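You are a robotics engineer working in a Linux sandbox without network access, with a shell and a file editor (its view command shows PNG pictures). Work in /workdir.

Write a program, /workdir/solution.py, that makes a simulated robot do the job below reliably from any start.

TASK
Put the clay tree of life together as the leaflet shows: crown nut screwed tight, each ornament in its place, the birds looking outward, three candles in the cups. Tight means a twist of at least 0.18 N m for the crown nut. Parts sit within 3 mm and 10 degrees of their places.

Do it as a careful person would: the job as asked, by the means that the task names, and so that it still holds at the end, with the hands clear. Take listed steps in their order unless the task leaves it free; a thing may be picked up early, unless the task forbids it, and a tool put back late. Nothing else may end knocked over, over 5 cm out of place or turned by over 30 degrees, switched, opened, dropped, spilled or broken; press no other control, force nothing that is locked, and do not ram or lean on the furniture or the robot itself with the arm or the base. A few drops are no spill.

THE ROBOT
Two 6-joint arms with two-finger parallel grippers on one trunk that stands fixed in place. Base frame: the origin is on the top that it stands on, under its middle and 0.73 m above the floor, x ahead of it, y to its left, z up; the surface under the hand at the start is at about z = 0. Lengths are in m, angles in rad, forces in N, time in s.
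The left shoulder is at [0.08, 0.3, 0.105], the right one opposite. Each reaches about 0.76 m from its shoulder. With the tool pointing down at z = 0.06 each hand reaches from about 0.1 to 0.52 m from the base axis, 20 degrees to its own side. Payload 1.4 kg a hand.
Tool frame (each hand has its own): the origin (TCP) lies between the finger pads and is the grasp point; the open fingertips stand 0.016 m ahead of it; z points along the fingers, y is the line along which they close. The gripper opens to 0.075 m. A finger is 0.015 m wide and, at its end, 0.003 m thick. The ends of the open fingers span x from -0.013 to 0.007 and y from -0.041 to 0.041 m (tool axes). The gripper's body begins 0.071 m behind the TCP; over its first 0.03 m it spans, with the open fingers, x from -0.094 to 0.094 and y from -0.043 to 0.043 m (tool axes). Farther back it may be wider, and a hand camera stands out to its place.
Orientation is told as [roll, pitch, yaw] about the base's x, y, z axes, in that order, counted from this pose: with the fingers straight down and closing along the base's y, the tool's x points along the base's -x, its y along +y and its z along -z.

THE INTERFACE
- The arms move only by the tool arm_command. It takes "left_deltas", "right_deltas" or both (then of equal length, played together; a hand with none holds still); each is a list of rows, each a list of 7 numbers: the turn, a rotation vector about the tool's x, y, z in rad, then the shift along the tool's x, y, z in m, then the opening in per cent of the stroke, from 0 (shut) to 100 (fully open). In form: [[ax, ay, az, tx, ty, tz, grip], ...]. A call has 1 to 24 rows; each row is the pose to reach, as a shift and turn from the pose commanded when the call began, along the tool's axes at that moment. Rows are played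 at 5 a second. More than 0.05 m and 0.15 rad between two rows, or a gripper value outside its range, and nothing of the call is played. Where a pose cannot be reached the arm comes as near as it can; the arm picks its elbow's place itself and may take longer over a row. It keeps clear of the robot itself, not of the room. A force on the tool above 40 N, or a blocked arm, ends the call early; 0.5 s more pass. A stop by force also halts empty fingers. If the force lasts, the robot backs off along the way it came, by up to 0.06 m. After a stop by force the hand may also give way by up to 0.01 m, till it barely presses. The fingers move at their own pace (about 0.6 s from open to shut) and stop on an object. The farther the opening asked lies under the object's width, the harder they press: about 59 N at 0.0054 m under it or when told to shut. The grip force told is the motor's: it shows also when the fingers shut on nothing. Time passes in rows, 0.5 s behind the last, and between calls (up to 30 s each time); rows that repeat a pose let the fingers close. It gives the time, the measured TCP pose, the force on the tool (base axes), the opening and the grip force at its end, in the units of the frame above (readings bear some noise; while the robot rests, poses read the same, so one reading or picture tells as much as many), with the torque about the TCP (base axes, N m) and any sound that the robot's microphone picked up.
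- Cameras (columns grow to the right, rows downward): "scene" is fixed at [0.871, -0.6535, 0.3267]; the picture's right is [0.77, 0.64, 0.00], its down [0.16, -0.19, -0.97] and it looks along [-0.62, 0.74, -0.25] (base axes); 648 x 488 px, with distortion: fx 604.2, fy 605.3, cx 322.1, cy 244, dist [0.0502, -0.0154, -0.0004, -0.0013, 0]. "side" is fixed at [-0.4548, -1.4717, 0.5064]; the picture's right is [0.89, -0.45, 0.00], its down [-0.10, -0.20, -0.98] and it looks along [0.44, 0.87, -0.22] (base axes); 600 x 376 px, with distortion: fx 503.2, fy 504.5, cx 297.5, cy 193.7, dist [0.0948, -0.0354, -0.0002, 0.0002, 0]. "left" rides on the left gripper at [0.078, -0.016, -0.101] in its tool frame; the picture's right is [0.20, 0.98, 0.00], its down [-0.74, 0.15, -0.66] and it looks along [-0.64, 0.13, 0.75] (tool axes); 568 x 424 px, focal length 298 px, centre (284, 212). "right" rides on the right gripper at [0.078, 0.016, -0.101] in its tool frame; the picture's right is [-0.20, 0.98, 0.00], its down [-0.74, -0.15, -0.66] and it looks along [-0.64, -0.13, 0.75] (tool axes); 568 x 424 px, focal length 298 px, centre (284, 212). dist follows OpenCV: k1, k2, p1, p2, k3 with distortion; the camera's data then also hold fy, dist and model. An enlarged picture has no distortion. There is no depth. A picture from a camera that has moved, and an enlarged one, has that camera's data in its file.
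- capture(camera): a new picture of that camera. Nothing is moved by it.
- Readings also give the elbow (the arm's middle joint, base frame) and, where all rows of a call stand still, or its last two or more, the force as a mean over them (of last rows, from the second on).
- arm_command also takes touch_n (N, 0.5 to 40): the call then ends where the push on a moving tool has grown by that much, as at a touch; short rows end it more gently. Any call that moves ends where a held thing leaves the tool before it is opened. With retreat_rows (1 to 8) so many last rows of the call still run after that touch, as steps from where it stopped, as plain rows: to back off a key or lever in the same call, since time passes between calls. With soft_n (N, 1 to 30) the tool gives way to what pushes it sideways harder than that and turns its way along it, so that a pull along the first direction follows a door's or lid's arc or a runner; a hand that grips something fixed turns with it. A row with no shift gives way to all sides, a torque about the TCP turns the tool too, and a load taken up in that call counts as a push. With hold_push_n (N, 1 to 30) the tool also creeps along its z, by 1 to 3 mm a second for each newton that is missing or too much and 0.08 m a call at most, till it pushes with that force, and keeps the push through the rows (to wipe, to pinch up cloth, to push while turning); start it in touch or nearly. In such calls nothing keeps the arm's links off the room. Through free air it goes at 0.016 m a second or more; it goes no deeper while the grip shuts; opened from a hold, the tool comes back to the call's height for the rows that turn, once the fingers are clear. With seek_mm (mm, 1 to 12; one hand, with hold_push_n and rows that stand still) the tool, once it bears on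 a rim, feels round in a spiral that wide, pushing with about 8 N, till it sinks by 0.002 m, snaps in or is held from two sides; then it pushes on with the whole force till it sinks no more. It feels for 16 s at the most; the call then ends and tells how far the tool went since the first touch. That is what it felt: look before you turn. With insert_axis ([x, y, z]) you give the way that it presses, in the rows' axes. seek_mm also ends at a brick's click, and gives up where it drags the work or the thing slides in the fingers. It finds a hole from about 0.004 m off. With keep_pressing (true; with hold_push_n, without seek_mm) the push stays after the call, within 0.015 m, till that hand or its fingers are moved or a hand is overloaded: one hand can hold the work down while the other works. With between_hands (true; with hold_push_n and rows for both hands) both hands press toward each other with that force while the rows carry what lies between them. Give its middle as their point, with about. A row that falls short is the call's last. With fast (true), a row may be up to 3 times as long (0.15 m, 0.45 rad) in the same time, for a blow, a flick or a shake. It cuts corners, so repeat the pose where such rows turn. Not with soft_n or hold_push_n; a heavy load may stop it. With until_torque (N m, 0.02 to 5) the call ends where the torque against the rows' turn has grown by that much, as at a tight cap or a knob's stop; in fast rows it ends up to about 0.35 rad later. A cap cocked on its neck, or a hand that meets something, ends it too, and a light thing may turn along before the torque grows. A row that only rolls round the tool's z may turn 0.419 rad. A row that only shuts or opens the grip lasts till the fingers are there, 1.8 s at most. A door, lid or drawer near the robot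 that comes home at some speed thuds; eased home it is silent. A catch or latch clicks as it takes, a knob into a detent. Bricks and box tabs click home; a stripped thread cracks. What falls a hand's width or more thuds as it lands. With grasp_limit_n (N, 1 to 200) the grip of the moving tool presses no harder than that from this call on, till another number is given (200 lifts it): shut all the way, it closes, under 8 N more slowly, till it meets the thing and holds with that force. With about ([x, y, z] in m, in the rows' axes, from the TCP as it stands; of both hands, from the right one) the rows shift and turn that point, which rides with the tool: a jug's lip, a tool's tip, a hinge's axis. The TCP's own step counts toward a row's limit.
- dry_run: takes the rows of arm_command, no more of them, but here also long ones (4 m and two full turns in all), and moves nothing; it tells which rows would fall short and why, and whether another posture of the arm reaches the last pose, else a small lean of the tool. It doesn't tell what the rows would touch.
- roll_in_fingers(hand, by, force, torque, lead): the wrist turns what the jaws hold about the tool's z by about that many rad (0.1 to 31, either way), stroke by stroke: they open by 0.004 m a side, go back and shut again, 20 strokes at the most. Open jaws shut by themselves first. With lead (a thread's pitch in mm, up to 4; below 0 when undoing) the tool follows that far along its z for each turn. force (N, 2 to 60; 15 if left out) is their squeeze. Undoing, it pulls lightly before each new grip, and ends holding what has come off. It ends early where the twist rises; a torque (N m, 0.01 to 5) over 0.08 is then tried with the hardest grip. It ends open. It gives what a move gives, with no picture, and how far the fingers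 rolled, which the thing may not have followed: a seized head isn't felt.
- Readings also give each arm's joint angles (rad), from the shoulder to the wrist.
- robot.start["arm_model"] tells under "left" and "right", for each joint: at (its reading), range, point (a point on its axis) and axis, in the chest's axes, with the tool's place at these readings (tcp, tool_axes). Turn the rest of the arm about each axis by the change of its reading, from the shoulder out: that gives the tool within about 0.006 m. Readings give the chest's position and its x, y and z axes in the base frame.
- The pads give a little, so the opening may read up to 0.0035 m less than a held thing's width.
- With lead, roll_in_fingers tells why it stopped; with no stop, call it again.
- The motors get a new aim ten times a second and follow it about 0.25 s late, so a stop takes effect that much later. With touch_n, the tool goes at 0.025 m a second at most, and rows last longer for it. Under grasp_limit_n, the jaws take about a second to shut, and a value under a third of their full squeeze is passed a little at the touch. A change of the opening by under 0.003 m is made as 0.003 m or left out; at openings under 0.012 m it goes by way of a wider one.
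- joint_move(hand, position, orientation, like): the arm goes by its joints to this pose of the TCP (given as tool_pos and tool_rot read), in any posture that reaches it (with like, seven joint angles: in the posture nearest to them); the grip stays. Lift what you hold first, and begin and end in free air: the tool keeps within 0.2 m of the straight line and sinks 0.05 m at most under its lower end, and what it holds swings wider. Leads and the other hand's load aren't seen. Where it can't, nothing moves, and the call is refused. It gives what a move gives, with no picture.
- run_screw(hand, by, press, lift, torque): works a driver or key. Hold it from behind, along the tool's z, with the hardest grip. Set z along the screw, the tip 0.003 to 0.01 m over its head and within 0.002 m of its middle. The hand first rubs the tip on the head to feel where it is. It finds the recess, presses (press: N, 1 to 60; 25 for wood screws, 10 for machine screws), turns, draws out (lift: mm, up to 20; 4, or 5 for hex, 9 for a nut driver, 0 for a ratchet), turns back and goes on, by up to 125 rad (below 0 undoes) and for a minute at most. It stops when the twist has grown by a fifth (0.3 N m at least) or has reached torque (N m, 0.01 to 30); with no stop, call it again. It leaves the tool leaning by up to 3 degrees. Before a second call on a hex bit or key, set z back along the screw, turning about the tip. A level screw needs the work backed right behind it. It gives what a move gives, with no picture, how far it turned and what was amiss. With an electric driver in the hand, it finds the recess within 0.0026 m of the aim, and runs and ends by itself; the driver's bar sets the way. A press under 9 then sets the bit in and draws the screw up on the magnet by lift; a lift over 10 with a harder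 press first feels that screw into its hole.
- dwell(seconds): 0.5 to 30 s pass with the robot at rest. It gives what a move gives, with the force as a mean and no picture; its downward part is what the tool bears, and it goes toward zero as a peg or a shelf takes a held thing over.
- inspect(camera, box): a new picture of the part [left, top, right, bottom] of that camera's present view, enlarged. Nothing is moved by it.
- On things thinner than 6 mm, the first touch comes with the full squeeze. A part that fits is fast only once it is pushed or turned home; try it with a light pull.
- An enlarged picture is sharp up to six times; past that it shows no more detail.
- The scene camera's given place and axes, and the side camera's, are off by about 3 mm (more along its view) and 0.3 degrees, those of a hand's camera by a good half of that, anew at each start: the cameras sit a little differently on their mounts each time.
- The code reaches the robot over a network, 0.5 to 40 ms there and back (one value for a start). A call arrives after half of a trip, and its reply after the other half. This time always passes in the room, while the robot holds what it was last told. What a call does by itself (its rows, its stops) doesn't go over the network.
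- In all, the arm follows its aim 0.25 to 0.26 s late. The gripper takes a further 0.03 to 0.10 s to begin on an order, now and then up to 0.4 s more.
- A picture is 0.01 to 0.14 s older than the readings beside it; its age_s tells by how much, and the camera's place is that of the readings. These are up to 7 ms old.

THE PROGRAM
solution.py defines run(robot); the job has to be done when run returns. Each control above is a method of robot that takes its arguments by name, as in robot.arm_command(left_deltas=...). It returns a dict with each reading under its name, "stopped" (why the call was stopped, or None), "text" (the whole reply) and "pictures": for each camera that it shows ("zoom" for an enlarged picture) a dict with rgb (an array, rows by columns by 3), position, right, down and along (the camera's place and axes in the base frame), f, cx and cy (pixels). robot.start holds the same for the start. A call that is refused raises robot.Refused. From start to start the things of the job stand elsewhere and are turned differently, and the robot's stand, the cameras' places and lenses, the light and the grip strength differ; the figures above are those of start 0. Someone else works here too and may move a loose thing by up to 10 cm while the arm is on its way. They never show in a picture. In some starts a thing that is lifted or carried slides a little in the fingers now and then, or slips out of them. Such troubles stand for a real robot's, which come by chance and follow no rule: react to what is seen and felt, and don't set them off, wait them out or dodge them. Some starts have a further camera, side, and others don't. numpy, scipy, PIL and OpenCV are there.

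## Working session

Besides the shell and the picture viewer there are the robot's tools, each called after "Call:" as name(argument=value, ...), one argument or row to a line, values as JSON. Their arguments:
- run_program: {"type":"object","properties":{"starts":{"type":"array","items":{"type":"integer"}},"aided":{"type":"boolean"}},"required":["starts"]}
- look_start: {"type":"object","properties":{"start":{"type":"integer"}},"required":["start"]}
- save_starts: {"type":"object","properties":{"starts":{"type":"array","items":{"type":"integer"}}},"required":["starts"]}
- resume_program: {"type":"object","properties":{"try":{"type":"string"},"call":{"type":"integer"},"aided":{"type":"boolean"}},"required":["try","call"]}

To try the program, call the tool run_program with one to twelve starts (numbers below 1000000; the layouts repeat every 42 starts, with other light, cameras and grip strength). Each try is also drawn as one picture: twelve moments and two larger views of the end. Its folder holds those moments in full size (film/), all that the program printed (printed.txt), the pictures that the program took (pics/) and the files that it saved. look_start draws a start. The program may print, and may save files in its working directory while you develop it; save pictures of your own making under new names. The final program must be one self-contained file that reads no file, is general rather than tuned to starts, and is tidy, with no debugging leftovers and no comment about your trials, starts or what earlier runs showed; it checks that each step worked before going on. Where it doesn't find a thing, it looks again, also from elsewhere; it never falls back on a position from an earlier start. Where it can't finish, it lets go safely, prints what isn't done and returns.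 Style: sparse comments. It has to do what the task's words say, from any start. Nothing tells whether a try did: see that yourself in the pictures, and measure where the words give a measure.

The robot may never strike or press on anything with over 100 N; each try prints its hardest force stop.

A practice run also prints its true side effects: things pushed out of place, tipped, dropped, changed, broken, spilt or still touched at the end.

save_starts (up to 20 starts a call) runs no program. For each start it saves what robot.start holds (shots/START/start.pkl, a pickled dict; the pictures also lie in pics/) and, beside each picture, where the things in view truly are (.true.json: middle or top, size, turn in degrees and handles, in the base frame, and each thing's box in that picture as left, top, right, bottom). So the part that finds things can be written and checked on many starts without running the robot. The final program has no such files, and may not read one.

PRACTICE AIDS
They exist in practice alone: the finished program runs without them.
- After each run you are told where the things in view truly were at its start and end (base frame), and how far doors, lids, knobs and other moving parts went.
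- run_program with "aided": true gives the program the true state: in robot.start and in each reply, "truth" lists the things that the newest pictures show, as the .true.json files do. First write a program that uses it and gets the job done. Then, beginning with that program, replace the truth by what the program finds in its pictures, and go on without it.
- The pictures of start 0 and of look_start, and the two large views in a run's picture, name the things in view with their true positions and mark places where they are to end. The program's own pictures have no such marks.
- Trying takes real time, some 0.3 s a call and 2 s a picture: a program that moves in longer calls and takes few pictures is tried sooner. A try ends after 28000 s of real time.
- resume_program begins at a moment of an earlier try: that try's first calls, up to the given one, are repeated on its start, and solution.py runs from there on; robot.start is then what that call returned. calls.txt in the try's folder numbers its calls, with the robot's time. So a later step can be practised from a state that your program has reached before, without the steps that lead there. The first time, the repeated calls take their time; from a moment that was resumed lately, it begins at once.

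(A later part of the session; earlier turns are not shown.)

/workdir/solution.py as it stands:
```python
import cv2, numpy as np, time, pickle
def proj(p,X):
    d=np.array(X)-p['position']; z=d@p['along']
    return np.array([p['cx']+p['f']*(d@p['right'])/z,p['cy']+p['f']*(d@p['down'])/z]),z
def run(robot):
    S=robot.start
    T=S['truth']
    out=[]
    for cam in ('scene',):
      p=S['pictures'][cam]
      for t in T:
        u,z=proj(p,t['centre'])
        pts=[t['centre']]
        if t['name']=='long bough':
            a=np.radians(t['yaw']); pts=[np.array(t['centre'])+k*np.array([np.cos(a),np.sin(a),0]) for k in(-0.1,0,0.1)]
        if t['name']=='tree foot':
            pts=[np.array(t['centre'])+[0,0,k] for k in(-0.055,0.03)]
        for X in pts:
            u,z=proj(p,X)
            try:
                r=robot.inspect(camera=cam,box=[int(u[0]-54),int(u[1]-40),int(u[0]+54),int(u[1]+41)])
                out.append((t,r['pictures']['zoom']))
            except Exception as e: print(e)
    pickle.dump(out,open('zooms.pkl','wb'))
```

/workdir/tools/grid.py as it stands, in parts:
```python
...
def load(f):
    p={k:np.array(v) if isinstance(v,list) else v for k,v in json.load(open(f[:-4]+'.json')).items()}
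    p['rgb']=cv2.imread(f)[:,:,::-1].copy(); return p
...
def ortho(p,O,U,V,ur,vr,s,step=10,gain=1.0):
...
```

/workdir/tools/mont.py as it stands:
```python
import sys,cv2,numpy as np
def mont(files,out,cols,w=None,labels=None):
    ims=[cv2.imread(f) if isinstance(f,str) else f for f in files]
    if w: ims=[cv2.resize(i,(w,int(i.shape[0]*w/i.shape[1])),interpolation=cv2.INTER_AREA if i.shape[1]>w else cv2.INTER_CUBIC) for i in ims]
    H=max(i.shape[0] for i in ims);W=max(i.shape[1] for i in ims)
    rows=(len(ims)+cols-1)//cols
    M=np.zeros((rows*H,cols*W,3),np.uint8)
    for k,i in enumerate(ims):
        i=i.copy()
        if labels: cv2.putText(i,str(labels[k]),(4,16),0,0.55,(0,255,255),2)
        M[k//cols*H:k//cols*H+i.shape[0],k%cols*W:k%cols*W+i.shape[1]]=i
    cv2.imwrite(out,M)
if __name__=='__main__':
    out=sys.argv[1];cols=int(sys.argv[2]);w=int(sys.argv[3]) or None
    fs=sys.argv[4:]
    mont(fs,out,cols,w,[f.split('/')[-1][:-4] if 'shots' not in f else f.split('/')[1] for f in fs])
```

```bash
cd /workdir; cat > src/a_geom.py <<'E'
import itertools

import cv2
import numpy as np
from scipy.spatial import ConvexHull, cKDTree
from scipy.spatial.transform import Rotation

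MM = 1e-3
DEG = np.pi / 180
EX, EY, EZ = np.eye(3)
DOWN = np.diag([-1.0, 1.0, -1.0])
HANDS = ("left", "right")


# ---------------------------------------------------------------- geometry

def unit(v):
    v = np.asarray(v, float)
    return v / np.maximum(np.linalg.norm(v, axis=-1, keepdims=True), 1e-12)


def norm(v):
    return float(np.linalg.norm(v))


def wrap(a):
    return (a + np.pi) % (2 * np.pi) - np.pi


def turn(v):
    return cv2.Rodrigues(np.asarray(v, float))[0]


def turn_of(R):
    return Rotation.from_matrix(R).as_rotvec()


def spin(axis, a):
    """Rotation matrices about a coordinate axis; a may be an array."""
    a = np.asarray(a, float)
    R = np.zeros(a.shape + (3, 3))
    i, j = (axis + 1) % 3, (axis + 2) % 3
    R[..., axis, axis] = 1
    R[..., i, i] = R[..., j, j] = np.cos(a)
    R[..., j, i] = np.sin(a)
    R[..., i, j] = -np.sin(a)
    return R


def pose(R=None, p=None):
    R = np.eye(3) if R is None else np.asarray(R)
    T = np.zeros(R.shape[:-2] + (4, 4))
    T[..., :3, :3] = R
    T[..., 3, 3] = 1
    if p is not None:
        T[..., :3, 3] = p
    return T


def inv(T):
    Rt = np.swapaxes(T[..., :3, :3], -1, -2)
    return pose(Rt, -(Rt @ T[..., :3, 3:])[..., 0])


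def apply(T, X):
    return np.asarray(X) @ np.swapaxes(T[..., :3, :3], -1, -2) + (T[..., None, :3, 3] if T.ndim > 2 else T[:3, 3])


def shifted(T, d):
    T = T.copy()
    T[..., :3, 3] += d
    return T


def nudged(T, x, about=None):
    """T turned by x[:3] about a point (its own origin if none), then shifted by x[3:]."""
    c = T[:3, 3] if about is None else about
    R = turn(x[:3])
    return pose(R, c - R @ c + x[3:]) @ T


def gap(A, B):
    """The nudge that takes A to B."""
    return np.r_[turn_of(B[:3, :3] @ A[:3, :3].T), B[:3, 3] - A[:3, 3]]


def swing(a, b):
    """The least rotation that takes direction a to direction b."""
    axis = np.cross(a, b)
    if norm(axis) < 1e-9:
        axis = np.cross(a, EX if abs(a[0]) < 0.9 else EY)
    return turn(unit(axis) * np.arccos(np.clip(unit(a) @ unit(b), -1, 1)))


def angle(a, b):
    return float(np.arccos(np.clip(unit(a) @ unit(b), -1, 1)))


def heading(T):
    return float(np.arctan2(T[1, 0], T[0, 0]))


# ---------------------------------------------------------------- arm kinematics
# Joints are counted alike for both arms: yaw, shoulder, elbow, wrist pitch, wrist side tilt, roll.

SIDE = {"left": 1.0, "right": -1.0}
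BASE = {"left": np.array([0.06, 0.3, 0.0]), "right": np.array([0.06, -0.3, 0.0])}
SHOULDER = np.array([0.02, 0.0, 0.105])
UPPER_ARM, FOREARM, WRIST_DROP = 0.264, np.array([0.245, 0.0, 0.06]), 0.074
WRIST_TO_TCP = np.array([0.044, 0.0, 0.1663])
JOINT_LOW = np.array([-2.58, -1.536, 0.035, -1.536, -1.536, -2.059])
JOINT_HIGH = np.array([2.58, 2.059, 3.054, 1.536, 1.536, 2.059])


def joints_from_reading(hand, read):
    s = SIDE[hand]
    return np.array([-s * read[0], read[1], read[3], read[4], s * (read[5] - np.pi / 2), s * read[6]])


def joints_to_reading(hand, q):
    s = SIDE[hand]
    return [float(v) for v in (-s * q[0], q[1], 0.0, q[2], q[3], s * q[4] + np.pi / 2, s * q[5])]


def chain(hand, q):
    """Tool pose, a point on each joint's axis, and the axes; q may hold many postures."""
    q = np.asarray(q, float)
    yaw = spin(2, q[..., 0])
    shoulder = BASE[hand] + yaw @ SHOULDER
    elbow = shoulder + yaw @ spin(1, q[..., 1]) @ (UPPER_ARM * EZ)
    knuckle = elbow + yaw @ spin(1, q[..., 1] + q[..., 2] - np.pi / 2) @ FOREARM
    pitch = yaw @ spin(1, q[..., 1] + q[..., 2] + q[..., 3] - np.pi)
    wrist = knuckle - WRIST_DROP * pitch[..., 2]
    side = pitch @ spin(0, q[..., 4])
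    R = side @ spin(2, q[..., 5]) @ DOWN
    points = np.stack([BASE[hand] + 0 * wrist, shoulder, elbow, knuckle, wrist, wrist], -2)
    axes = np.stack([yaw[..., 2], yaw[..., 1], yaw[..., 1], yaw[..., 1], pitch[..., 0], side[..., 2]], -2)
    return pose(R, wrist + R @ WRIST_TO_TCP), points, axes


def forward(hand, q):
    return chain(hand, q)[0]


def jacobian(hand, q):
    T, points, axes = chain(hand, q)
    return np.vstack([axes.T, np.cross(axes, T[:3, 3] - points).T])


def inverse(hand, T):
    """Joints for tool poses, and how far (rad) they stay inside the joints' ranges; below 0 is out of reach."""
    R = T[..., :3, :3]
    w = T[..., :3, 3] - R @ WRIST_TO_TCP - BASE[hand]
    yaw = np.arctan2(w[..., 1], w[..., 0])
    M = spin(2, -yaw) @ R @ DOWN
    side = np.arcsin(np.clip(-M[..., 1, 2], -1, 1))
    pitch = np.arctan2(M[..., 0, 2], M[..., 2, 2])
    roll = np.arctan2(M[..., 1, 0], M[..., 1, 1])
    r = np.hypot(w[..., 0], w[..., 1]) + WRIST_DROP * np.sin(pitch) - SHOULDER[0]
    z = w[..., 2] + WRIST_DROP * np.cos(pitch) - SHOULDER[2]
    fore = norm(FOREARM)
    c = (r * r + z * z - UPPER_ARM ** 2 - fore ** 2) / (2 * UPPER_ARM * fore)
    bend = np.arccos(np.clip(c, -1, 1))
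    shoulder = np.arctan2(r, z) - np.arctan2(fore * np.sin(bend), UPPER_ARM + fore * np.cos(bend))
    elbow = bend + np.arctan2(FOREARM[2], FOREARM[0])
    q = np.stack([yaw, shoulder, elbow, wrap(pitch + np.pi - shoulder - elbow), side, roll], -1)
    room = np.minimum(q - JOINT_LOW, JOINT_HIGH - q).min(-1)
    room = np.minimum(room, np.where(c < 1, bend - 0.35, -c))
    return q, np.minimum(room, 5 * (np.hypot(w[..., 0], w[..., 1]) - 0.07))
E
cat > tmp/exp1.py <<'E'

import pickle,time
def rd(r,h):
    T=pose(Rotation.from_euler('xyz',r[h+'_tool_rot']).as_matrix()@DOWN,r[h+'_tool_pos'])
    return T,inverse(h,T)[0]
class M:
    def __init__(s,robot): s.robot=robot; s.cmd={}; s.log=[]
    def jm(s,h,q):
        T=forward(h,q)
        r=s.robot.joint_move(hand=h,position=T[:3,3].tolist(),orientation=Rotation.from_matrix(T[:3,:3]@DOWN).as_euler('xyz').tolist(),like=joints_to_reading(h,q))
        s.cmd[h]=T; s.log.append(('jm',h,np.array(q),r)); return r
    def rows(s,h,qs,g=100,**kw):
        rows=[]
        for q in qs:
            D=inv(s.cmd[h])@forward(h,q); rows.append([*turn_of(D[:3,:3]).tolist(),*D[:3,3].tolist(),g])
        r=s.robot.arm_command(**{h+'_deltas':rows},**kw); s.cmd[h]=forward(h,qs[-1]); s.log.append(('rows',h,np.array(qs[-1]),r)); return r
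    def dwell(s,h,t=0.5):
        r=s.robot.dwell(seconds=t); s.log.append(('dwell',h,s.log[-1][2],r)); return r
def run(robot):
    m=M(robot); h='right'
    q0=np.array([0.1,0.3,1.4,1.0,0.1,0.2])
    m.jm(h,q0); m.dwell(h);m.dwell(h);m.dwell(h,3)
    for sg in (1,-1,1):
        q=q0.copy()
        for k in range(1,9):
            q0=q0+sg*np.array([0.003,0.003,-0.003,0.006,0.006,0.008]); m.rows(h,[q0])
        m.dwell(h);m.dwell(h,3)
    for sg in (-1,1,-1):
        q0=q0+sg*np.array([0.05,0.03,-0.03,0.06,0.06,0.08]); m.rows(h,[q0]); m.dwell(h);m.dwell(h);m.dwell(h,3)
    for q0 in (np.array([0.1,0.9,0.9,0.7,0.5,1.2]),np.array([-0.3,-0.1,1.9,1.0,-0.5,-1.2])):
      m.jm(h,q0); m.dwell(h);m.dwell(h)
      for sg in (-1,1):
        q0=q0+sg*np.array([0.05,0.03,-0.03,0.06,0.06,0.08]); m.rows(h,[q0]); m.dwell(h);m.dwell(h)
    pickle.dump(m.log,open('log.pkl','wb'))
E
cat src/a_geom.py tmp/exp1.py > solution.py; python3 - <<'E'
import sys;sys.path.insert(0,'.')
from solution import *
import pickle
for s in (0,21,36):
  d=pickle.load(open(f'shots/{s}/start.pkl','rb'))
  for h in HANDS: print(rd(d,h)[1].round(4)-joints_from_reading(h,d[h+'_joint angles']))
for q in ([0.1,0.3,1.4,1.0,0.1,0.2],[0.1,0.9,0.9,0.7,0.5,1.2],[-0.3,-0.1,1.9,1.0,-0.5,-1.2]): print(forward('right',q)[:3,3])
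E
```

```text
[ 0.0005     -0.002       0.001      -0.0015     -0.00010367  0.0015    ]
[-0.0005     -0.0002     -0.002       0.0017      0.00010367  0.0005    ]
[-2.00000000e-04 -2.50000000e-03  2.10000000e-03 -1.00000000e-04
 -1.03673205e-04  2.00000000e-04]
[ 0.0006     -0.0019      0.0023     -0.0016     -0.00049633 -0.0006    ]
[ 5.00000000e-04  6.00000000e-04 -1.00000000e-04  1.40000000e-03
 -1.20367321e-03 -1.40000000e-03]
[ 1.00000000e-04  9.00000000e-04 -8.00000000e-04  4.00000000e-04
  1.03673205e-04 -1.00000000e-04]
[ 0.46958733 -0.25095998  0.14942555]
[ 0.66223334 -0.19561645  0.07037301]
[ 0.34428936 -0.43372493  0.1393471 ]
```

```bash
cd /workdir; sed -i 's/np.array(\[0.1,0.9,0.9,0.7,0.5,1.2\])/np.array([-0.8,0.8,0.85,0.7,0.5,1.2])/; s/q0=np.array(\[0.1,0.3,1.4,1.0,0.1,0.2\])/q0=np.array([-0.3,0.3,1.4,1.0,0.1,0.2])/' tmp/exp1.py; cat src/a_geom.py tmp/exp1.py > solution.py
```

```text
(no output)
```

Call:
run_program(
  starts=[8,12],
)

```text
start 8: the program crashed; ended at 38 s after 35 calls; force stops 0; side effects: none; picture: runs/008_start8/film.png
truly, at the start (base frame, m): tree foot middle [0.206, 0.0, 0.075], turned -70.0 degrees; long bough middle [0.488, 0.217, 0.031], turned 92.0 degrees; trunk bead middle [0.349, 0.095, 0.018], turned 83.0 degrees; short bough middle [0.526, -0.202, 0.021], turned 11.0 degrees; clay cactus middle [0.153, 0.38, 0.026], turned -169.0 degrees; clay pomegranate middle [0.413, 0.425, 0.02], turned -43.0 degrees; clay flower middle [0.412, 0.135, 0.016], turned -7.0 degrees; clay bird middle [0.19, 0.315, 0.007], turned 96.0 degrees; clay bird middle [0.41, 0.355, 0.007], turned -179.0 degrees; clay flower middle [0.062, 0.148, 0.016], turned 2.0 degrees; clay cactus middle [0.15, 0.145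, 0.026], turned 45.0 degrees; clay pomegranate middle [0.424, 0.219, 0.02], turned 135.0 degrees; purple candle middle [0.22, -0.143, 0.034], turned 171.0 degrees; purple candle middle [0.366, 0.04, 0.034], turned 1.0 degrees; purple candle middle [0.343, -0.087, 0.034], turned 177.0 degrees; crown nut middle [0.429, -0.286, 0.017], turned -164.0 degrees
truly, at the end (base frame, m): tree foot middle [0.206, 0.0, 0.075], turned -70.0 degrees; long bough middle [0.488, 0.217, 0.031], turned 92.0 degrees; trunk bead middle [0.349, 0.095, 0.018], turned 83.0 degrees; short bough middle [0.526, -0.202, 0.021], turned 11.0 degrees; clay cactus middle [0.153, 0.38, 0.026], turned -169.0 degrees; clay pomegranate middle [0.413, 0.425, 0.02], turned -43.0 degrees; clay flower middle [0.412, 0.135, 0.016], turned -7.0 degrees; clay bird middle [0.19, 0.315, 0.007], turned 96.0 degrees; clay bird middle [0.41, 0.355, 0.007], turned -179.0 degrees; clay flower middle [0.062, 0.148, 0.016], turned 2.0 degrees; clay cactus middle [0.15, 0.145, 0.026], turned 45.0 degrees; clay pomegranate middle [0.424, 0.219, 0.02], turned 135.0 degrees; purple candle middle [0.22, -0.143, 0.034], turned 171.0 degrees; purple candle middle [0.366, 0.04, 0.034], turned 1.0 degrees; purple candle middle [0.343, -0.087, 0.034], turned 177.0 degrees; crown nut middle [0.429, -0.286, 0.017], turned -164.0 degrees
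Traceback (most recent call last):
  File "solution.py", line 198, in run
    q0=q0+sg*np.array([0.05,0.03,-0.03,0.06,0.06,0.08]); m.rows(h,[q0]); m.dwell(h);m.dwell(h);m.dwell(h,3)
                                                         ~~~~~~^^^^^^^^
  File "solution.py", line 185, in rows
    r=s.robot.arm_command(**{h+'_deltas':rows},**kw); s.cmd[h]=forward(h,qs[-1]); s.log.append(('rows',h,np.array(qs[-1]),r)); return r
Refused: row 1 steps farther than a row can; nothing moved

start 12: the program crashed; ended at 38 s after 35 calls; force stops 0; side effects: none; picture: runs/008_start12/film.png
truly, at the start (base frame, m): tree foot middle [0.329, 0.024, 0.075], turned -86.0 degrees; long bough middle [0.471, 0.308, 0.031], turned -85.0 degrees; trunk bead middle [0.392, -0.269, 0.018], turned -40.0 degrees; short bough middle [0.478, -0.112, 0.021], turned -96.0 degrees; clay cactus middle [0.395, 0.345, 0.026], turned -70.0 degrees; clay pomegranate middle [0.156, 0.324, 0.02], turned -146.0 degrees; clay flower middle [0.5, 0.04, 0.016], turned -86.0 degrees; clay bird middle [0.214, 0.42, 0.007], turned -45.0 degrees; clay bird middle [0.371, 0.491, 0.007], turned -112.0 degrees; clay flower middle [0.165, 0.221, 0.016], turned -71.0 degrees; clay cactus middle [0.19, 0.115, 0.026], turned 180.0 degrees; clay pomegranate middle [0.388, 0.167, 0.02], turned -165.0 degrees; purple candle middle [0.493, -0.329, 0.034], turned -176.0 degrees; purple candle middle [0.349, -0.092, 0.034], turned 37.0 degrees; purple candle middle [0.16, -0.113, 0.034], turned 84.0 degrees; crown nut middle [0.445, 0.066, 0.017], turned -129.0 degrees
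truly, at the end (base frame, m): tree foot middle [0.329, 0.024, 0.075], turned -86.0 degrees; long bough middle [0.471, 0.308, 0.031], turned -85.0 degrees; trunk bead middle [0.392, -0.269, 0.018], turned -40.0 degrees; short bough middle [0.478, -0.112, 0.021], turned -96.0 degrees; clay cactus middle [0.395, 0.345, 0.026], turned -70.0 degrees; clay pomegranate middle [0.156, 0.324, 0.02], turned -146.0 degrees; clay flower middle [0.5, 0.04, 0.016], turned -86.0 degrees; clay bird middle [0.214, 0.42, 0.007], turned -45.0 degrees; clay bird middle [0.371, 0.491, 0.007], turned -112.0 degrees; clay flower middle [0.165, 0.221, 0.016], turned -71.0 degrees; clay cactus middle [0.19, 0.115, 0.026], turned 180.0 degrees; clay pomegranate middle [0.388, 0.167, 0.02], turned -165.0 degrees; purple candle middle [0.493, -0.329, 0.034], turned -176.0 degrees; purple candle middle [0.349, -0.092, 0.034], turned 37.0 degrees; purple candle middle [0.16, -0.113, 0.034], turned 84.0 degrees; crown nut middle [0.445, 0.066, 0.017], turned -129.0 degrees
Traceback (most recent call last):
  File "solution.py", line 198, in run
    q0=q0+sg*np.array([0.05,0.03,-0.03,0.06,0.06,0.08]); m.rows(h,[q0]); m.dwell(h);m.dwell(h);m.dwell(h,3)
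                                                         ~~~~~~^^^^^^^^
  File "solution.py", line 185, in rows
    r=s.robot.arm_command(**{h+'_deltas':rows},**kw); s.cmd[h]=forward(h,qs[-1]); s.log.append(('rows',h,np.array(qs[-1]),r)); return r
Refused: row 1 steps farther than a row can; nothing moved
```

```bash
cd /workdir; python3 - <<'E'
import sys;sys.path.insert(0,'.')
from solution import *
np.set_printoptions(precision=1,suppress=True,linewidth=200,floatmode='fixed')
L=pickle.load(open('runs/008_start8/log.pkl','rb'))
q00=L[0][2]
for k,h,q,r in L:
    T,qr=rd(r,h)
    print(k[0],r['time_s'],'cmd',((q-q00)*1e3).round().astype(int),'err',(qr-q)*1e3,(T[:3,3]-forward(h,q)[:3,3])*1e3,r[h+'_ft_force'])
E
```

```text
Traceback (most recent call last):
  File "<stdin>", line 4, in <module>
FileNotFoundError: [Errno 2] No such file or directory: 'runs/008_start8/log.pkl'
```

```bash
cd /workdir; sed -i 's/q0=q0+sg\*np.array(\[0.05,0.03,-0.03,0.06,0.06,0.08\]); m.rows(h,\[q0\])/dq=sg*np.array([0.05,0.03,-0.03,0.06,0.06,0.08]);q0=q0+dq; m.rows(h,[q0-dq\/2,q0])/' tmp/exp1.py; cat src/a_geom.py tmp/exp1.py > solution.py
```

```text
(no output)
```

Call:
run_program(
  starts=[12],
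  aided=true,
)

```text
start 12: the program ran to its end; ended at 75 s after 64 calls; force stops 0; side effects: none; picture: runs/009_start12/film.png
truly, at the start (base frame, m): tree foot middle [0.329, 0.024, 0.075], turned -86.0 degrees; long bough middle [0.471, 0.308, 0.031], turned -85.0 degrees; trunk bead middle [0.392, -0.269, 0.018], turned -40.0 degrees; short bough middle [0.478, -0.112, 0.021], turned -96.0 degrees; clay cactus middle [0.395, 0.345, 0.026], turned -70.0 degrees; clay pomegranate middle [0.156, 0.324, 0.02], turned -146.0 degrees; clay flower middle [0.5, 0.04, 0.016], turned -86.0 degrees; clay bird middle [0.214, 0.42, 0.007], turned -45.0 degrees; clay bird middle [0.371, 0.491, 0.007], turned -112.0 degrees; clay flower middle [0.165, 0.221, 0.016], turned -71.0 degrees; clay cactus middle [0.19, 0.115, 0.026], turned 180.0 degrees; clay pomegranate middle [0.388, 0.167, 0.02], turned -165.0 degrees; purple candle middle [0.493, -0.329, 0.034], turned -176.0 degrees; purple candle middle [0.349, -0.092, 0.034], turned 37.0 degrees; purple candle middle [0.16, -0.113, 0.034], turned 84.0 degrees; crown nut middle [0.445, 0.066, 0.017], turned -129.0 degrees
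truly, at the end (base frame, m): tree foot middle [0.329, 0.024, 0.075], turned -86.0 degrees; long bough middle [0.471, 0.308, 0.031], turned -85.0 degrees; trunk bead middle [0.392, -0.269, 0.018], turned -40.0 degrees; short bough middle [0.478, -0.112, 0.021], turned -96.0 degrees; clay cactus middle [0.395, 0.345, 0.026], turned -70.0 degrees; clay pomegranate middle [0.156, 0.324, 0.02], turned -146.0 degrees; clay flower middle [0.5, 0.04, 0.016], turned -86.0 degrees; clay bird middle [0.214, 0.42, 0.007], turned -45.0 degrees; clay bird middle [0.371, 0.491, 0.007], turned -112.0 degrees; clay flower middle [0.165, 0.221, 0.016], turned -71.0 degrees; clay cactus middle [0.19, 0.115, 0.026], turned 180.0 degrees; clay pomegranate middle [0.388, 0.167, 0.02], turned -165.0 degrees; purple candle middle [0.493, -0.329, 0.034], turned -176.0 degrees; purple candle middle [0.349, -0.092, 0.034], turned 37.0 degrees; purple candle middle [0.16, -0.113, 0.034], turned 84.0 degrees; crown nut middle [0.445, 0.066, 0.017], turned -129.0 degrees
```

```bash
cd /workdir; python3 - <<'E'
import sys;sys.path.insert(0,'.')
from solution import *
np.set_printoptions(precision=1,suppress=True,linewidth=200,floatmode='fixed')
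L=pickle.load(open('runs/009_start12/log.pkl','rb'))
q00=L[0][2]
for k,h,q,r in L:
    T,qr=rd(r,h)
    print(k[0],r['time_s'],((q-q00)*1e3).round().astype(int),'err',((qr-q)*1e3).round().astype(int),(T[:3,3]-forward(h,q)[:3,3])*1e3)
E
```

```text
j 1.0 [0 0 0 0 0 0] err [  1   3   1  41 -17 -22] [-10.0   1.3  -3.8]
d 2.0 [0 0 0 0 0 0] err [-1  2  3  6 -4 -6] [-2.3 -0.4 -2.2]
d 3.0 [0 0 0 0 0 0] err [-1  2  3  6 -4 -6] [-2.3 -0.4 -2.2]
d 6.5 [0 0 0 0 0 0] err [-1  2  4  6 -4 -6] [-2.4 -0.3 -2.2]
r 7.2 [ 3  3 -3  6  6  8] err [  4  -2   8   0 -10 -12] [-1.6  0.8 -1.7]
r 7.9 [ 6  6 -6 12 12 16] err [-1 -2  0 -4 -4 -7] [ 0.4 -1.1  0.7]
r 8.6 [ 9  9 -9 18 18 24] err [  1  -4   2  -9  -9 -12] [ 1.2 -0.9  1.5]
r 9.3 [ 12  12 -12  24  24  32] err [  1  -5   5 -10 -11  -9] [ 0.9 -1.5  1.0]
r 10.1 [ 15  15 -15  30  30  40] err [ 0  1 -1 -7 -5 -8] [ 1.6 -1.1  0.4]
r 10.8 [ 18  18 -18  36  36  48] err [  1  -5   7 -13 -11 -14] [ 0.9 -0.9  0.4]
r 11.5 [ 21  21 -21  42  42  56] err [  0  -9  12 -19  -7 -12] [ 1.3 -1.2  0.7]
r 12.2 [ 24  24 -24  48  48  64] err [ -1  -4   2 -10  -9  -8] [ 1.2 -1.8  1.2]
d 13.2 [ 24  24 -24  48  48  64] err [-1 -4  3 -9 -6 -5] [ 0.9 -1.6  1.2]
d 16.7 [ 24  24 -24  48  48  64] err [-1 -4  2 -8 -6 -5] [ 1.0 -1.5  1.3]
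r 17.4 [ 21  21 -21  42  42  56] err [-1 -1  0 -4 -2  2] [ 0.7 -0.9  0.5]
r 18.1 [ 18  18 -18  36  36  48] err [ 0  1  2  3  5 11] [-0.7  0.8 -1.0]
r 18.8 [ 15  15 -15  30  30  40] err [1 3 0 9 6 8] [-1.8  1.6 -1.9]
r 19.5 [ 12  12 -12  24  24  32] err [ 2  5 -4 14  8 10] [-1.5  2.1 -1.5]
r 20.2 [ 9  9 -9 18 18 24] err [ 2  4 -2 12 10 12] [-1.5  2.5 -1.4]
r 20.9 [ 6  6 -6 12 12 16] err [-1  1  2  8 11  8] [-1.8  1.8 -1.4]
r 21.6 [ 3  3 -3  6  6  8] err [ 3  4 -1 10  3  8] [-1.5  1.7 -2.1]
r 22.3 [0 0 0 0 0 0] err [ 3  6 -5 14  4 11] [-1.4  2.1 -1.7]
d 23.3 [0 0 0 0 0 0] err [ 1  4 -3 12  5 10] [-1.7  1.1 -1.5]
d 26.8 [0 0 0 0 0 0] err [ 1  4 -3 12  5 10] [-1.8  1.1 -1.4]
r 27.6 [ 3  3 -3  6  6  8] err [ 2  2 -3  7 -2  1] [-0.8  0.6 -0.5]
r 28.3 [ 6  6 -6 12 12 16] err [ 2  0 -4  1 -6 -5] [ 0.5 -0.2  1.3]
r 29.0 [ 9  9 -9 18 18 24] err [  2   1  -7  -3 -12  -9] [ 1.8 -1.3  2.0]
r 29.7 [ 12  12 -12  24  24  32] err [-2  0 -5 -4 -5 -6] [ 1.6 -2.0  1.8]
r 30.4 [ 15  15 -15  30  30  40] err [ -1  -5   0 -10  -8 -10] [ 1.6 -1.8  2.2]
r 31.1 [ 18  18 -18  36  36  48] err [  1  -2  -2  -6 -11 -11] [ 1.3 -1.4  1.8]
r 31.9 [ 21  21 -21  42  42  56] err [  0  -4   1  -8  -8 -16] [ 1.3 -0.9  1.9]
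r 32.6 [ 24  24 -24  48  48  64] err [ -1  -3   2  -6 -10  -8] [ 0.4 -1.8  0.8]
d 33.6 [ 24  24 -24  48  48  64] err [ 0 -3  3 -6 -9 -5] [ 0.3 -1.6  0.7]
d 37.1 [ 24  24 -24  48  48  64] err [ 0 -3  3 -6 -9 -6] [ 0.4 -1.5  0.7]
r 38.0 [-26  -6   6 -12 -12 -16] err [-1  0  6 12 11 17] [-3.4  2.0 -2.3]
d 39.0 [-26  -6   6 -12 -12 -16] err [-1  0  6  5  7 10] [-2.3  1.0 -2.1]
d 40.0 [-26  -6   6 -12 -12 -16] err [-1  0  6  5  7 10] [-2.3  1.0 -2.1]
d 43.5 [-26  -6   6 -12 -12 -16] err [-1 -1  7  5  7 10] [-2.4  1.1 -2.1]
r 44.4 [ 24  24 -24  48  48  64] err [ -1  -4   5 -18 -13 -14] [ 2.3 -2.8  1.1]
d 45.4 [ 24  24 -24  48  48  64] err [-3  1 -3 -4 -5 -5] [ 1.1 -2.1  0.6]
d 46.4 [ 24  24 -24  48  48  64] err [-3  1 -3 -4 -5 -5] [ 1.1 -2.1  0.7]
d 49.9 [ 24  24 -24  48  48  64] err [-3  2 -5 -3 -5 -5] [ 1.3 -2.1  0.8]
r 50.8 [-26  -6   6 -12 -12 -16] err [ 1  7 -7 19 11 16] [-2.0  2.2 -1.8]
d 51.8 [-26  -6   6 -12 -12 -16] err [ 1  7 -5 11  5  6] [-0.9  1.3 -1.6]
d 52.8 [-26  -6   6 -12 -12 -16] err [ 1  7 -5 11  5  6] [-0.9  1.3 -1.6]
d 56.4 [-26  -6   6 -12 -12 -16] err [ 1  6 -5 12  5  6] [-1.0  1.3 -1.5]
j 57.4 [-500  500 -550 -300  400 1000] err [  1  -5   1  28 -40 -60] [-8.1  0.9 -4.2]
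d 58.4 [-500  500 -550 -300  400 1000] err [ -1   4 -17  25  -9  -6] [-2.8 -0.0  0.3]
d 59.4 [-500  500 -550 -300  400 1000] err [ -1   3 -15  23  -9  -6] [-2.7 -0.0  0.4]
r 60.3 [-550  470 -520 -360  340  920] err [-1  7  2 15 15 16] [-0.6  2.7 -6.6]
d 61.3 [-550  470 -520 -360  340  920] err [-1  2  9  5  5  9] [-1.2  1.3 -5.5]
d 62.3 [-550  470 -520 -360  340  920] err [-1  2  9  5  5  9] [-1.2  1.3 -5.4]
r 63.6 [-500  500 -550 -300  400 1000] err [-2 -1 -1 -9  0 -8] [ 0.1 -2.2  2.4]
d 64.6 [-500  500 -550 -300  400 1000] err [  0  -3  12 -12  -1  -8] [-0.2 -0.3 -1.5]
d 65.6 [-500  500 -550 -300  400 1000] err [  0  -3  11 -11  -1  -8] [-0.2 -0.3 -1.4]
j 67.2 [    0  -400   500     0  -600 -1400] err [-3  7 -7 -7 33 58] [ 2.3  3.0 -0.9]
d 68.2 [    0  -400   500     0  -600 -1400] err [ 0  4 -2 -6  9  7] [ 2.1  0.7 -0.4]
d 69.2 [    0  -400   500     0  -600 -1400] err [ 0  4 -2 -6  9  7] [ 2.1  0.7 -0.4]
r 70.1 [  -50  -430   530   -60  -660 -1480] err [ 0  7 -9 23 15 14] [-2.2  3.2 -1.9]
d 71.1 [  -50  -430   530   -60  -660 -1480] err [-2  6 -7 15 13 10] [-1.3  1.9 -1.5]
d 72.1 [  -50  -430   530   -60  -660 -1480] err [-2  7 -7 16 12  8] [-1.3  1.9 -1.5]
r 73.0 [    0  -400   500     0  -600 -1400] err [ -1  -2  -1 -12 -16 -17] [ 2.4 -3.6  2.7]
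d 74.0 [    0  -400   500     0  -600 -1400] err [  0   2  -3  -2 -11 -13] [ 1.1 -2.2  1.1]
d 75.0 [    0  -400   500     0  -600 -1400] err [  0   2  -4  -2 -11 -13] [ 1.1 -2.2  1.2]
```

```bash
cd /workdir; python3 - <<'E'
s=open('tmp/exp1.py').read()
s=s[:s.index('def run')]
open('tmp/expbase.py','w').write(s)
s+='''
def run(robot):
    m=M(robot); h='right'
    q0=np.array([-0.3,0.3,1.4,1.0,0.1,0.2])
    m.jm(h,q0); m.dwell(h)
    for k in range(6): m.rows(h,[q0])
    for j in (0,1,2,3):
      for sg in (1,-1):
        for k in range(7):
            q0=q0+sg*np.eye(6)[j]*(0.003 if j<3 else 0.006); m.rows(h,[q0,q0])
    pickle.dump(m.log,open('log.pkl','wb'))
'''
open('solution.py','w').write(open('src/a_geom.py').read()+s)
E
```

```text
(no output)
```

Call:
run_program(
  starts=[12],
  aided=true,
)

```text
start 12: the program ran to its end; ended at 57 s after 64 calls; force stops 0; side effects: none; picture: runs/010_start12/film.png
truly, at the start (base frame, m): tree foot middle [0.329, 0.024, 0.075], turned -86.0 degrees; long bough middle [0.471, 0.308, 0.031], turned -85.0 degrees; trunk bead middle [0.392, -0.269, 0.018], turned -40.0 degrees; short bough middle [0.478, -0.112, 0.021], turned -96.0 degrees; clay cactus middle [0.395, 0.345, 0.026], turned -70.0 degrees; clay pomegranate middle [0.156, 0.324, 0.02], turned -146.0 degrees; clay flower middle [0.5, 0.04, 0.016], turned -86.0 degrees; clay bird middle [0.214, 0.42, 0.007], turned -45.0 degrees; clay bird middle [0.371, 0.491, 0.007], turned -112.0 degrees; clay flower middle [0.165, 0.221, 0.016], turned -71.0 degrees; clay cactus middle [0.19, 0.115, 0.026], turned 180.0 degrees; clay pomegranate middle [0.388, 0.167, 0.02], turned -165.0 degrees; purple candle middle [0.493,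 -0.329, 0.034], turned -176.0 degrees; purple candle middle [0.349, -0.092, 0.034], turned 37.0 degrees; purple candle middle [0.16, -0.113, 0.034], turned 84.0 degrees; crown nut middle [0.445, 0.066, 0.017], turned -129.0 degrees
truly, at the end (base frame, m): tree foot middle [0.329, 0.024, 0.075], turned -86.0 degrees; long bough middle [0.471, 0.308, 0.031], turned -85.0 degrees; trunk bead middle [0.392, -0.269, 0.018], turned -40.0 degrees; short bough middle [0.478, -0.112, 0.021], turned -96.0 degrees; clay cactus middle [0.395, 0.345, 0.026], turned -70.0 degrees; clay pomegranate middle [0.156, 0.324, 0.02], turned -146.0 degrees; clay flower middle [0.5, 0.04, 0.016], turned -86.0 degrees; clay bird middle [0.214, 0.42, 0.007], turned -45.0 degrees; clay bird middle [0.371, 0.491, 0.007], turned -112.0 degrees; clay flower middle [0.165, 0.221, 0.016], turned -71.0 degrees; clay cactus middle [0.19, 0.115, 0.026], turned 180.0 degrees; clay pomegranate middle [0.388, 0.167, 0.02], turned -165.0 degrees; purple candle middle [0.493, -0.329, 0.034], turned -176.0 degrees; purple candle middle [0.349, -0.092, 0.034], turned 37.0 degrees; purple candle middle [0.16, -0.113, 0.034], turned 84.0 degrees; crown nut middle [0.445, 0.066, 0.017], turned -129.0 degrees
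```

```bash
cd /workdir; python3 - <<'E'
import sys;sys.path.insert(0,'.')
from solution import *
np.set_printoptions(precision=1,suppress=True,linewidth=200,floatmode='fixed')
L=pickle.load(open('runs/010_start12/log.pkl','rb'))
q00=L[0][2]
for k,h,q,r in L:
    T,qr=rd(r,h)
    print(((q-q00)*1e3).round().astype(int)[:4],((qr-q00)*1e3).round().astype(int),((joints_from_reading(h,r[h+'_joint angles'])-q00)*1e3).round().astype(int)[:4],(T[:3,3]-forward(h,q)[:3,3])*1e3)
E
```

```text
[0 0 0 0] [  1   3   1  41 -17 -22] [ 2  2  1 42] [-10.0   1.3  -3.8]
[0 0 0 0] [-1  2  3  6 -4 -6] [-2  2  3  7] [-2.3 -0.4 -2.2]
[0 0 0 0] [-1  2  3  6 -4 -6] [-2  2  3  7] [-2.3 -0.4 -2.2]
[0 0 0 0] [-1  2  3  6 -4 -6] [-2  2  3  7] [-2.3 -0.4 -2.2]
[0 0 0 0] [-1  2  4  6 -4 -5] [-2  2  3  7] [-2.4 -0.4 -2.2]
[0 0 0 0] [-1  2  4  6 -4 -5] [-2  2  3  7] [-2.4 -0.4 -2.2]
[0 0 0 0] [-1  2  4  6 -4 -6] [-2  2  3  7] [-2.4 -0.3 -2.2]
[0 0 0 0] [-1  2  4  6 -4 -6] [-2  2  3  7] [-2.4 -0.3 -2.2]
[3 0 0 0] [ 2  1  4  5 -4 -5] [2 2 1 7] [-2.2 -0.3 -1.7]
[6 0 0 0] [ 5  0  3  8 -5 -6] [3 0 3 7] [-2.7 -0.3 -1.5]
[9 0 0 0] [ 9  2 -1  7 -5 -6] [9 2 0 7] [-1.6 -0.1 -0.9]
[12  0  0  0] [13  1 -1  8 -6 -6] [12  0  0  7] [-1.7  0.4 -0.6]
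[15  0  0  0] [16  0  1  7 -6 -6] [16  0  1  7] [-1.9  0.2 -0.7]
[18  0  0  0] [19 -1  4  5 -3 -5] [19  0  1  7] [-1.9  0.6 -1.0]
[21  0  0  0] [23  1  1  6 -6 -6] [22  0  1  7] [-1.7  0.6 -1.0]
[18  0  0  0] [20 -1  2  6 -6 -6] [19  0  1  7] [-1.7  0.5 -0.8]
[15  0  0  0] [17  1  0  7 -6 -6] [17  0  1  7] [-1.6  0.8 -0.8]
[12  0  0  0] [15  1  0  7 -4 -5] [16  0  1  7] [-1.5  1.1 -0.9]
[9 0 0 0] [12  0  1  6 -6 -6] [12  0  0  7] [-1.4  1.0 -0.8]
[6 0 0 0] [ 8  0  2  6 -4 -3] [7 0 0 7] [-1.6  0.6 -0.9]
[3 0 0 0] [ 6  2 -1  8 -5 -3] [5 0 0 7] [-1.3  0.9 -0.8]
[0 0 0 0] [ 0 -1  2  5 -3 -3] [0 0 0 7] [-1.8  0.2 -0.7]
[0 3 0 0] [ 0 -1  2  5 -3 -3] [0 0 0 7] [-1.9  0.3  0.5]
[0 6 0 0] [ 3  4 -2  6 -5 -5] [ 2  4 -2  7] [-0.9  0.7  0.8]
[0 9 0 0] [ 2  3  2  6 -5 -4] [2 4 1 5] [-1.9  0.8  1.2]
[ 0 12  0  0] [ 1  4 10  2 -5 -5] [2 4 8 2] [-2.7  0.7 -0.0]
[ 0 15  0  0] [ 2  8  6  1 -5 -4] [3 7 7 0] [-1.6  0.8  0.7]
[ 0 18  0  0] [ 3 11  8  2 -6 -4] [ 2 11  8  0] [-2.2  1.0  0.2]
[ 0 21  0  0] [ 2 12  7  1 -4 -4] [ 2 12  8  0] [-2.1  0.8  1.1]
[ 0 18  0  0] [ 3 14  6  1 -6 -4] [ 3 12  7  0] [-1.4  1.0 -0.3]
[ 0 15  0  0] [ 2 17 -4  3 -4 -3] [ 2 16 -2  0] [0.3 0.1 0.4]
[ 0 12  0  0] [ 3 16 -9  3 -6 -6] [ 2 14 -5  0] [ 1.4 -0.0  0.9]
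[0 9 0 0] [ 3 15 -7  1 -5 -4] [ 3 14 -5  0] [ 1.4  0.1 -0.2]
[0 6 0 0] [ 2 13 -5 -1 -5 -4] [ 3 14 -5  0] [ 1.5 -0.1 -1.2]
[0 3 0 0] [ 3  6  2  1 -5 -4] [3 7 3 0] [-0.4  0.7 -2.0]
[0 0 0 0] [ 3  7  1  2 -5 -4] [3 7 1 0] [-0.2  0.7 -3.0]
[0 0 3 0] [ 3  1  8  0 -5 -4] [3 2 7 0] [-0.8  0.9 -2.1]
[0 0 6 0] [ 1  2  7  1 -5 -4] [2 4 7 2] [-0.3 -0.0 -1.0]
[0 0 9 0] [ 2  2  8  0 -5 -4] [2 4 7 2] [ 0.3 -0.0 -0.3]
[ 0  0 12  0] [ 2  1 16 -1 -5 -3] [ 3  2 15  0] [-0.6  0.4 -1.7]
[ 0  0 15  0] [ 2 -2 26 -2 -4 -3] [ 3 -2 26 -2] [-1.9  0.9 -2.7]
[ 0  0 18  0] [ 2 -2 27 -2 -4 -3] [ 3 -2 26 -2] [-1.2  0.7 -2.0]
[ 0  0 21  0] [ 0 -1 25 -4 -3 -3] [ 0  0 22 -2] [-0.2 -0.5 -0.9]
[ 0  0 18  0] [ 1  2 15 -1 -5 -4] [ 2  2 17 -2] [ 0.8 -0.5  0.0]
[ 0  0 15  0] [ 1  1 16 -2 -5 -5] [ 2  0 17 -2] [ 0.2 -0.1 -0.6]
[ 0  0 12  0] [ 0  1 11  0 -6 -4] [ 0  0 12 -2] [ 0.1 -0.8 -0.3]
[0 0 9 0] [ 1  1  9 -2 -4 -3] [ 0  0 10 -2] [ 0.3 -0.5 -0.5]
[0 0 6 0] [ 0  1  4 -2 -4 -3] [ 0  2  3 -2] [ 0.7 -0.8  0.3]
[0 0 3 0] [ 1  2  2  0 -4 -3] [ 0  0  3 -2] [ 0.2 -0.5 -0.3]
[0 0 0 0] [ 2  1 -3 -1 -6 -5] [ 2  2 -4 -2] [ 0.7 -0.3  0.8]
[0 0 0 6] [ 2  1  0 -1 -3 -3] [ 2  0  0 -2] [ 1.7 -0.3  0.2]
[ 0  0  0 12] [ 0  0  2 -2 -4 -3] [ 0  0  1 -2] [ 2.8 -1.2  0.4]
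[ 0  0  0 18] [ 1  0  1  7 -4 -3] [0 0 0 9] [ 2.1 -0.8  0.3]
[ 0  0  0 24] [  1   4 -11  22  -5  -4] [ 0  4 -9 21] [ 2.6 -1.0  1.9]
[ 0  0  0 30] [ 0  0  4 21 -3 -5] [ 0  2  3 23] [ 1.0 -0.6 -1.0]
[ 0  0  0 36] [ 0  2 -4 28 -3 -3] [ 0  2 -4 28] [ 2.6 -1.1  0.8]
[ 0  0  0 42] [-2  3 -5 39 -3 -2] [-2  2 -2 37] [ 1.5 -1.7  0.3]
[ 0  0  0 36] [ 0  2 -2 38 -4 -1] [ 0  2 -2 38] [-0.1 -0.7 -0.4]
[ 0  0  0 30] [ 2  1 -1 36 -5 -3] [ 2  2 -2 37] [-1.3  0.4 -0.6]
[ 0  0  0 24] [-1  2  1 32 -4 -2] [-2  2  1 31] [-2.3 -0.3 -1.6]
[ 0  0  0 18] [-2  2  2 29 -3 -2] [-2  2  1 30] [-3.2 -0.2 -2.0]
[ 0  0  0 12] [-1  2 -3 28  0 -2] [ 0  2  0 26] [-3.0  0.6 -1.1]
[0 0 0 6] [ 1  3 -2 23 -2 -2] [ 2  2  0 21] [-3.2  1.0 -1.3]
[0 0 0 0] [-1  1 -1 16 -2 -3] [-2  2  0 16] [-3.6  0.4 -1.1]
```

```bash
cd /workdir
python3 - <<'E'
import sys,pickle;sys.path.insert(0,'tools')
from grid import *
from mont import mont
Z=pickle.load(open('runs/007_start0/zooms.pkl','rb'))
def v(i,c,ur,vr,s,step=5):
    p=Z[i][1];c=np.array([c[0],c[1],0.]);d=c-p['position'];d[2]=0;d/=np.linalg.norm(d)
    U=np.array([d[1],-d[0],0])
    return ortho(p,c,U,[0,0,-1],ur,vr,s,step)
a=v(0,(0.43,-0.011),(-80,80),(-65,40),8)
b=v(1,(0.43,-0.011),(-15,25),(-165,-60),8)
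c=v(18,(0.211,-0.003),(-20,20),(-45,15),8)
d=v(5,(0.472,-0.192),(-20,20),(-45,15),8)
cv2.imwrite('tmp/m1.png',np.hstack([a,b,np.vstack([c,d])[:840]]))
L=[v(1,(0.152,0.316),(-20,20),(-55,10),10),v(1,(0.221,0.149),(-20,20),(-55,10),10),v(13,(0.4,0.348),(-20,20),(-55,10),10),v(8,(0.413,0.156),(-20,20),(-55,10),10),v(17,(0.398,-0.385),(-20,20),(-75,-10),10)]
cv2.imwrite('tmp/m2.png',np.hstack([x[:650,:400] for x in L]))
E
```

```text
(no output)
```

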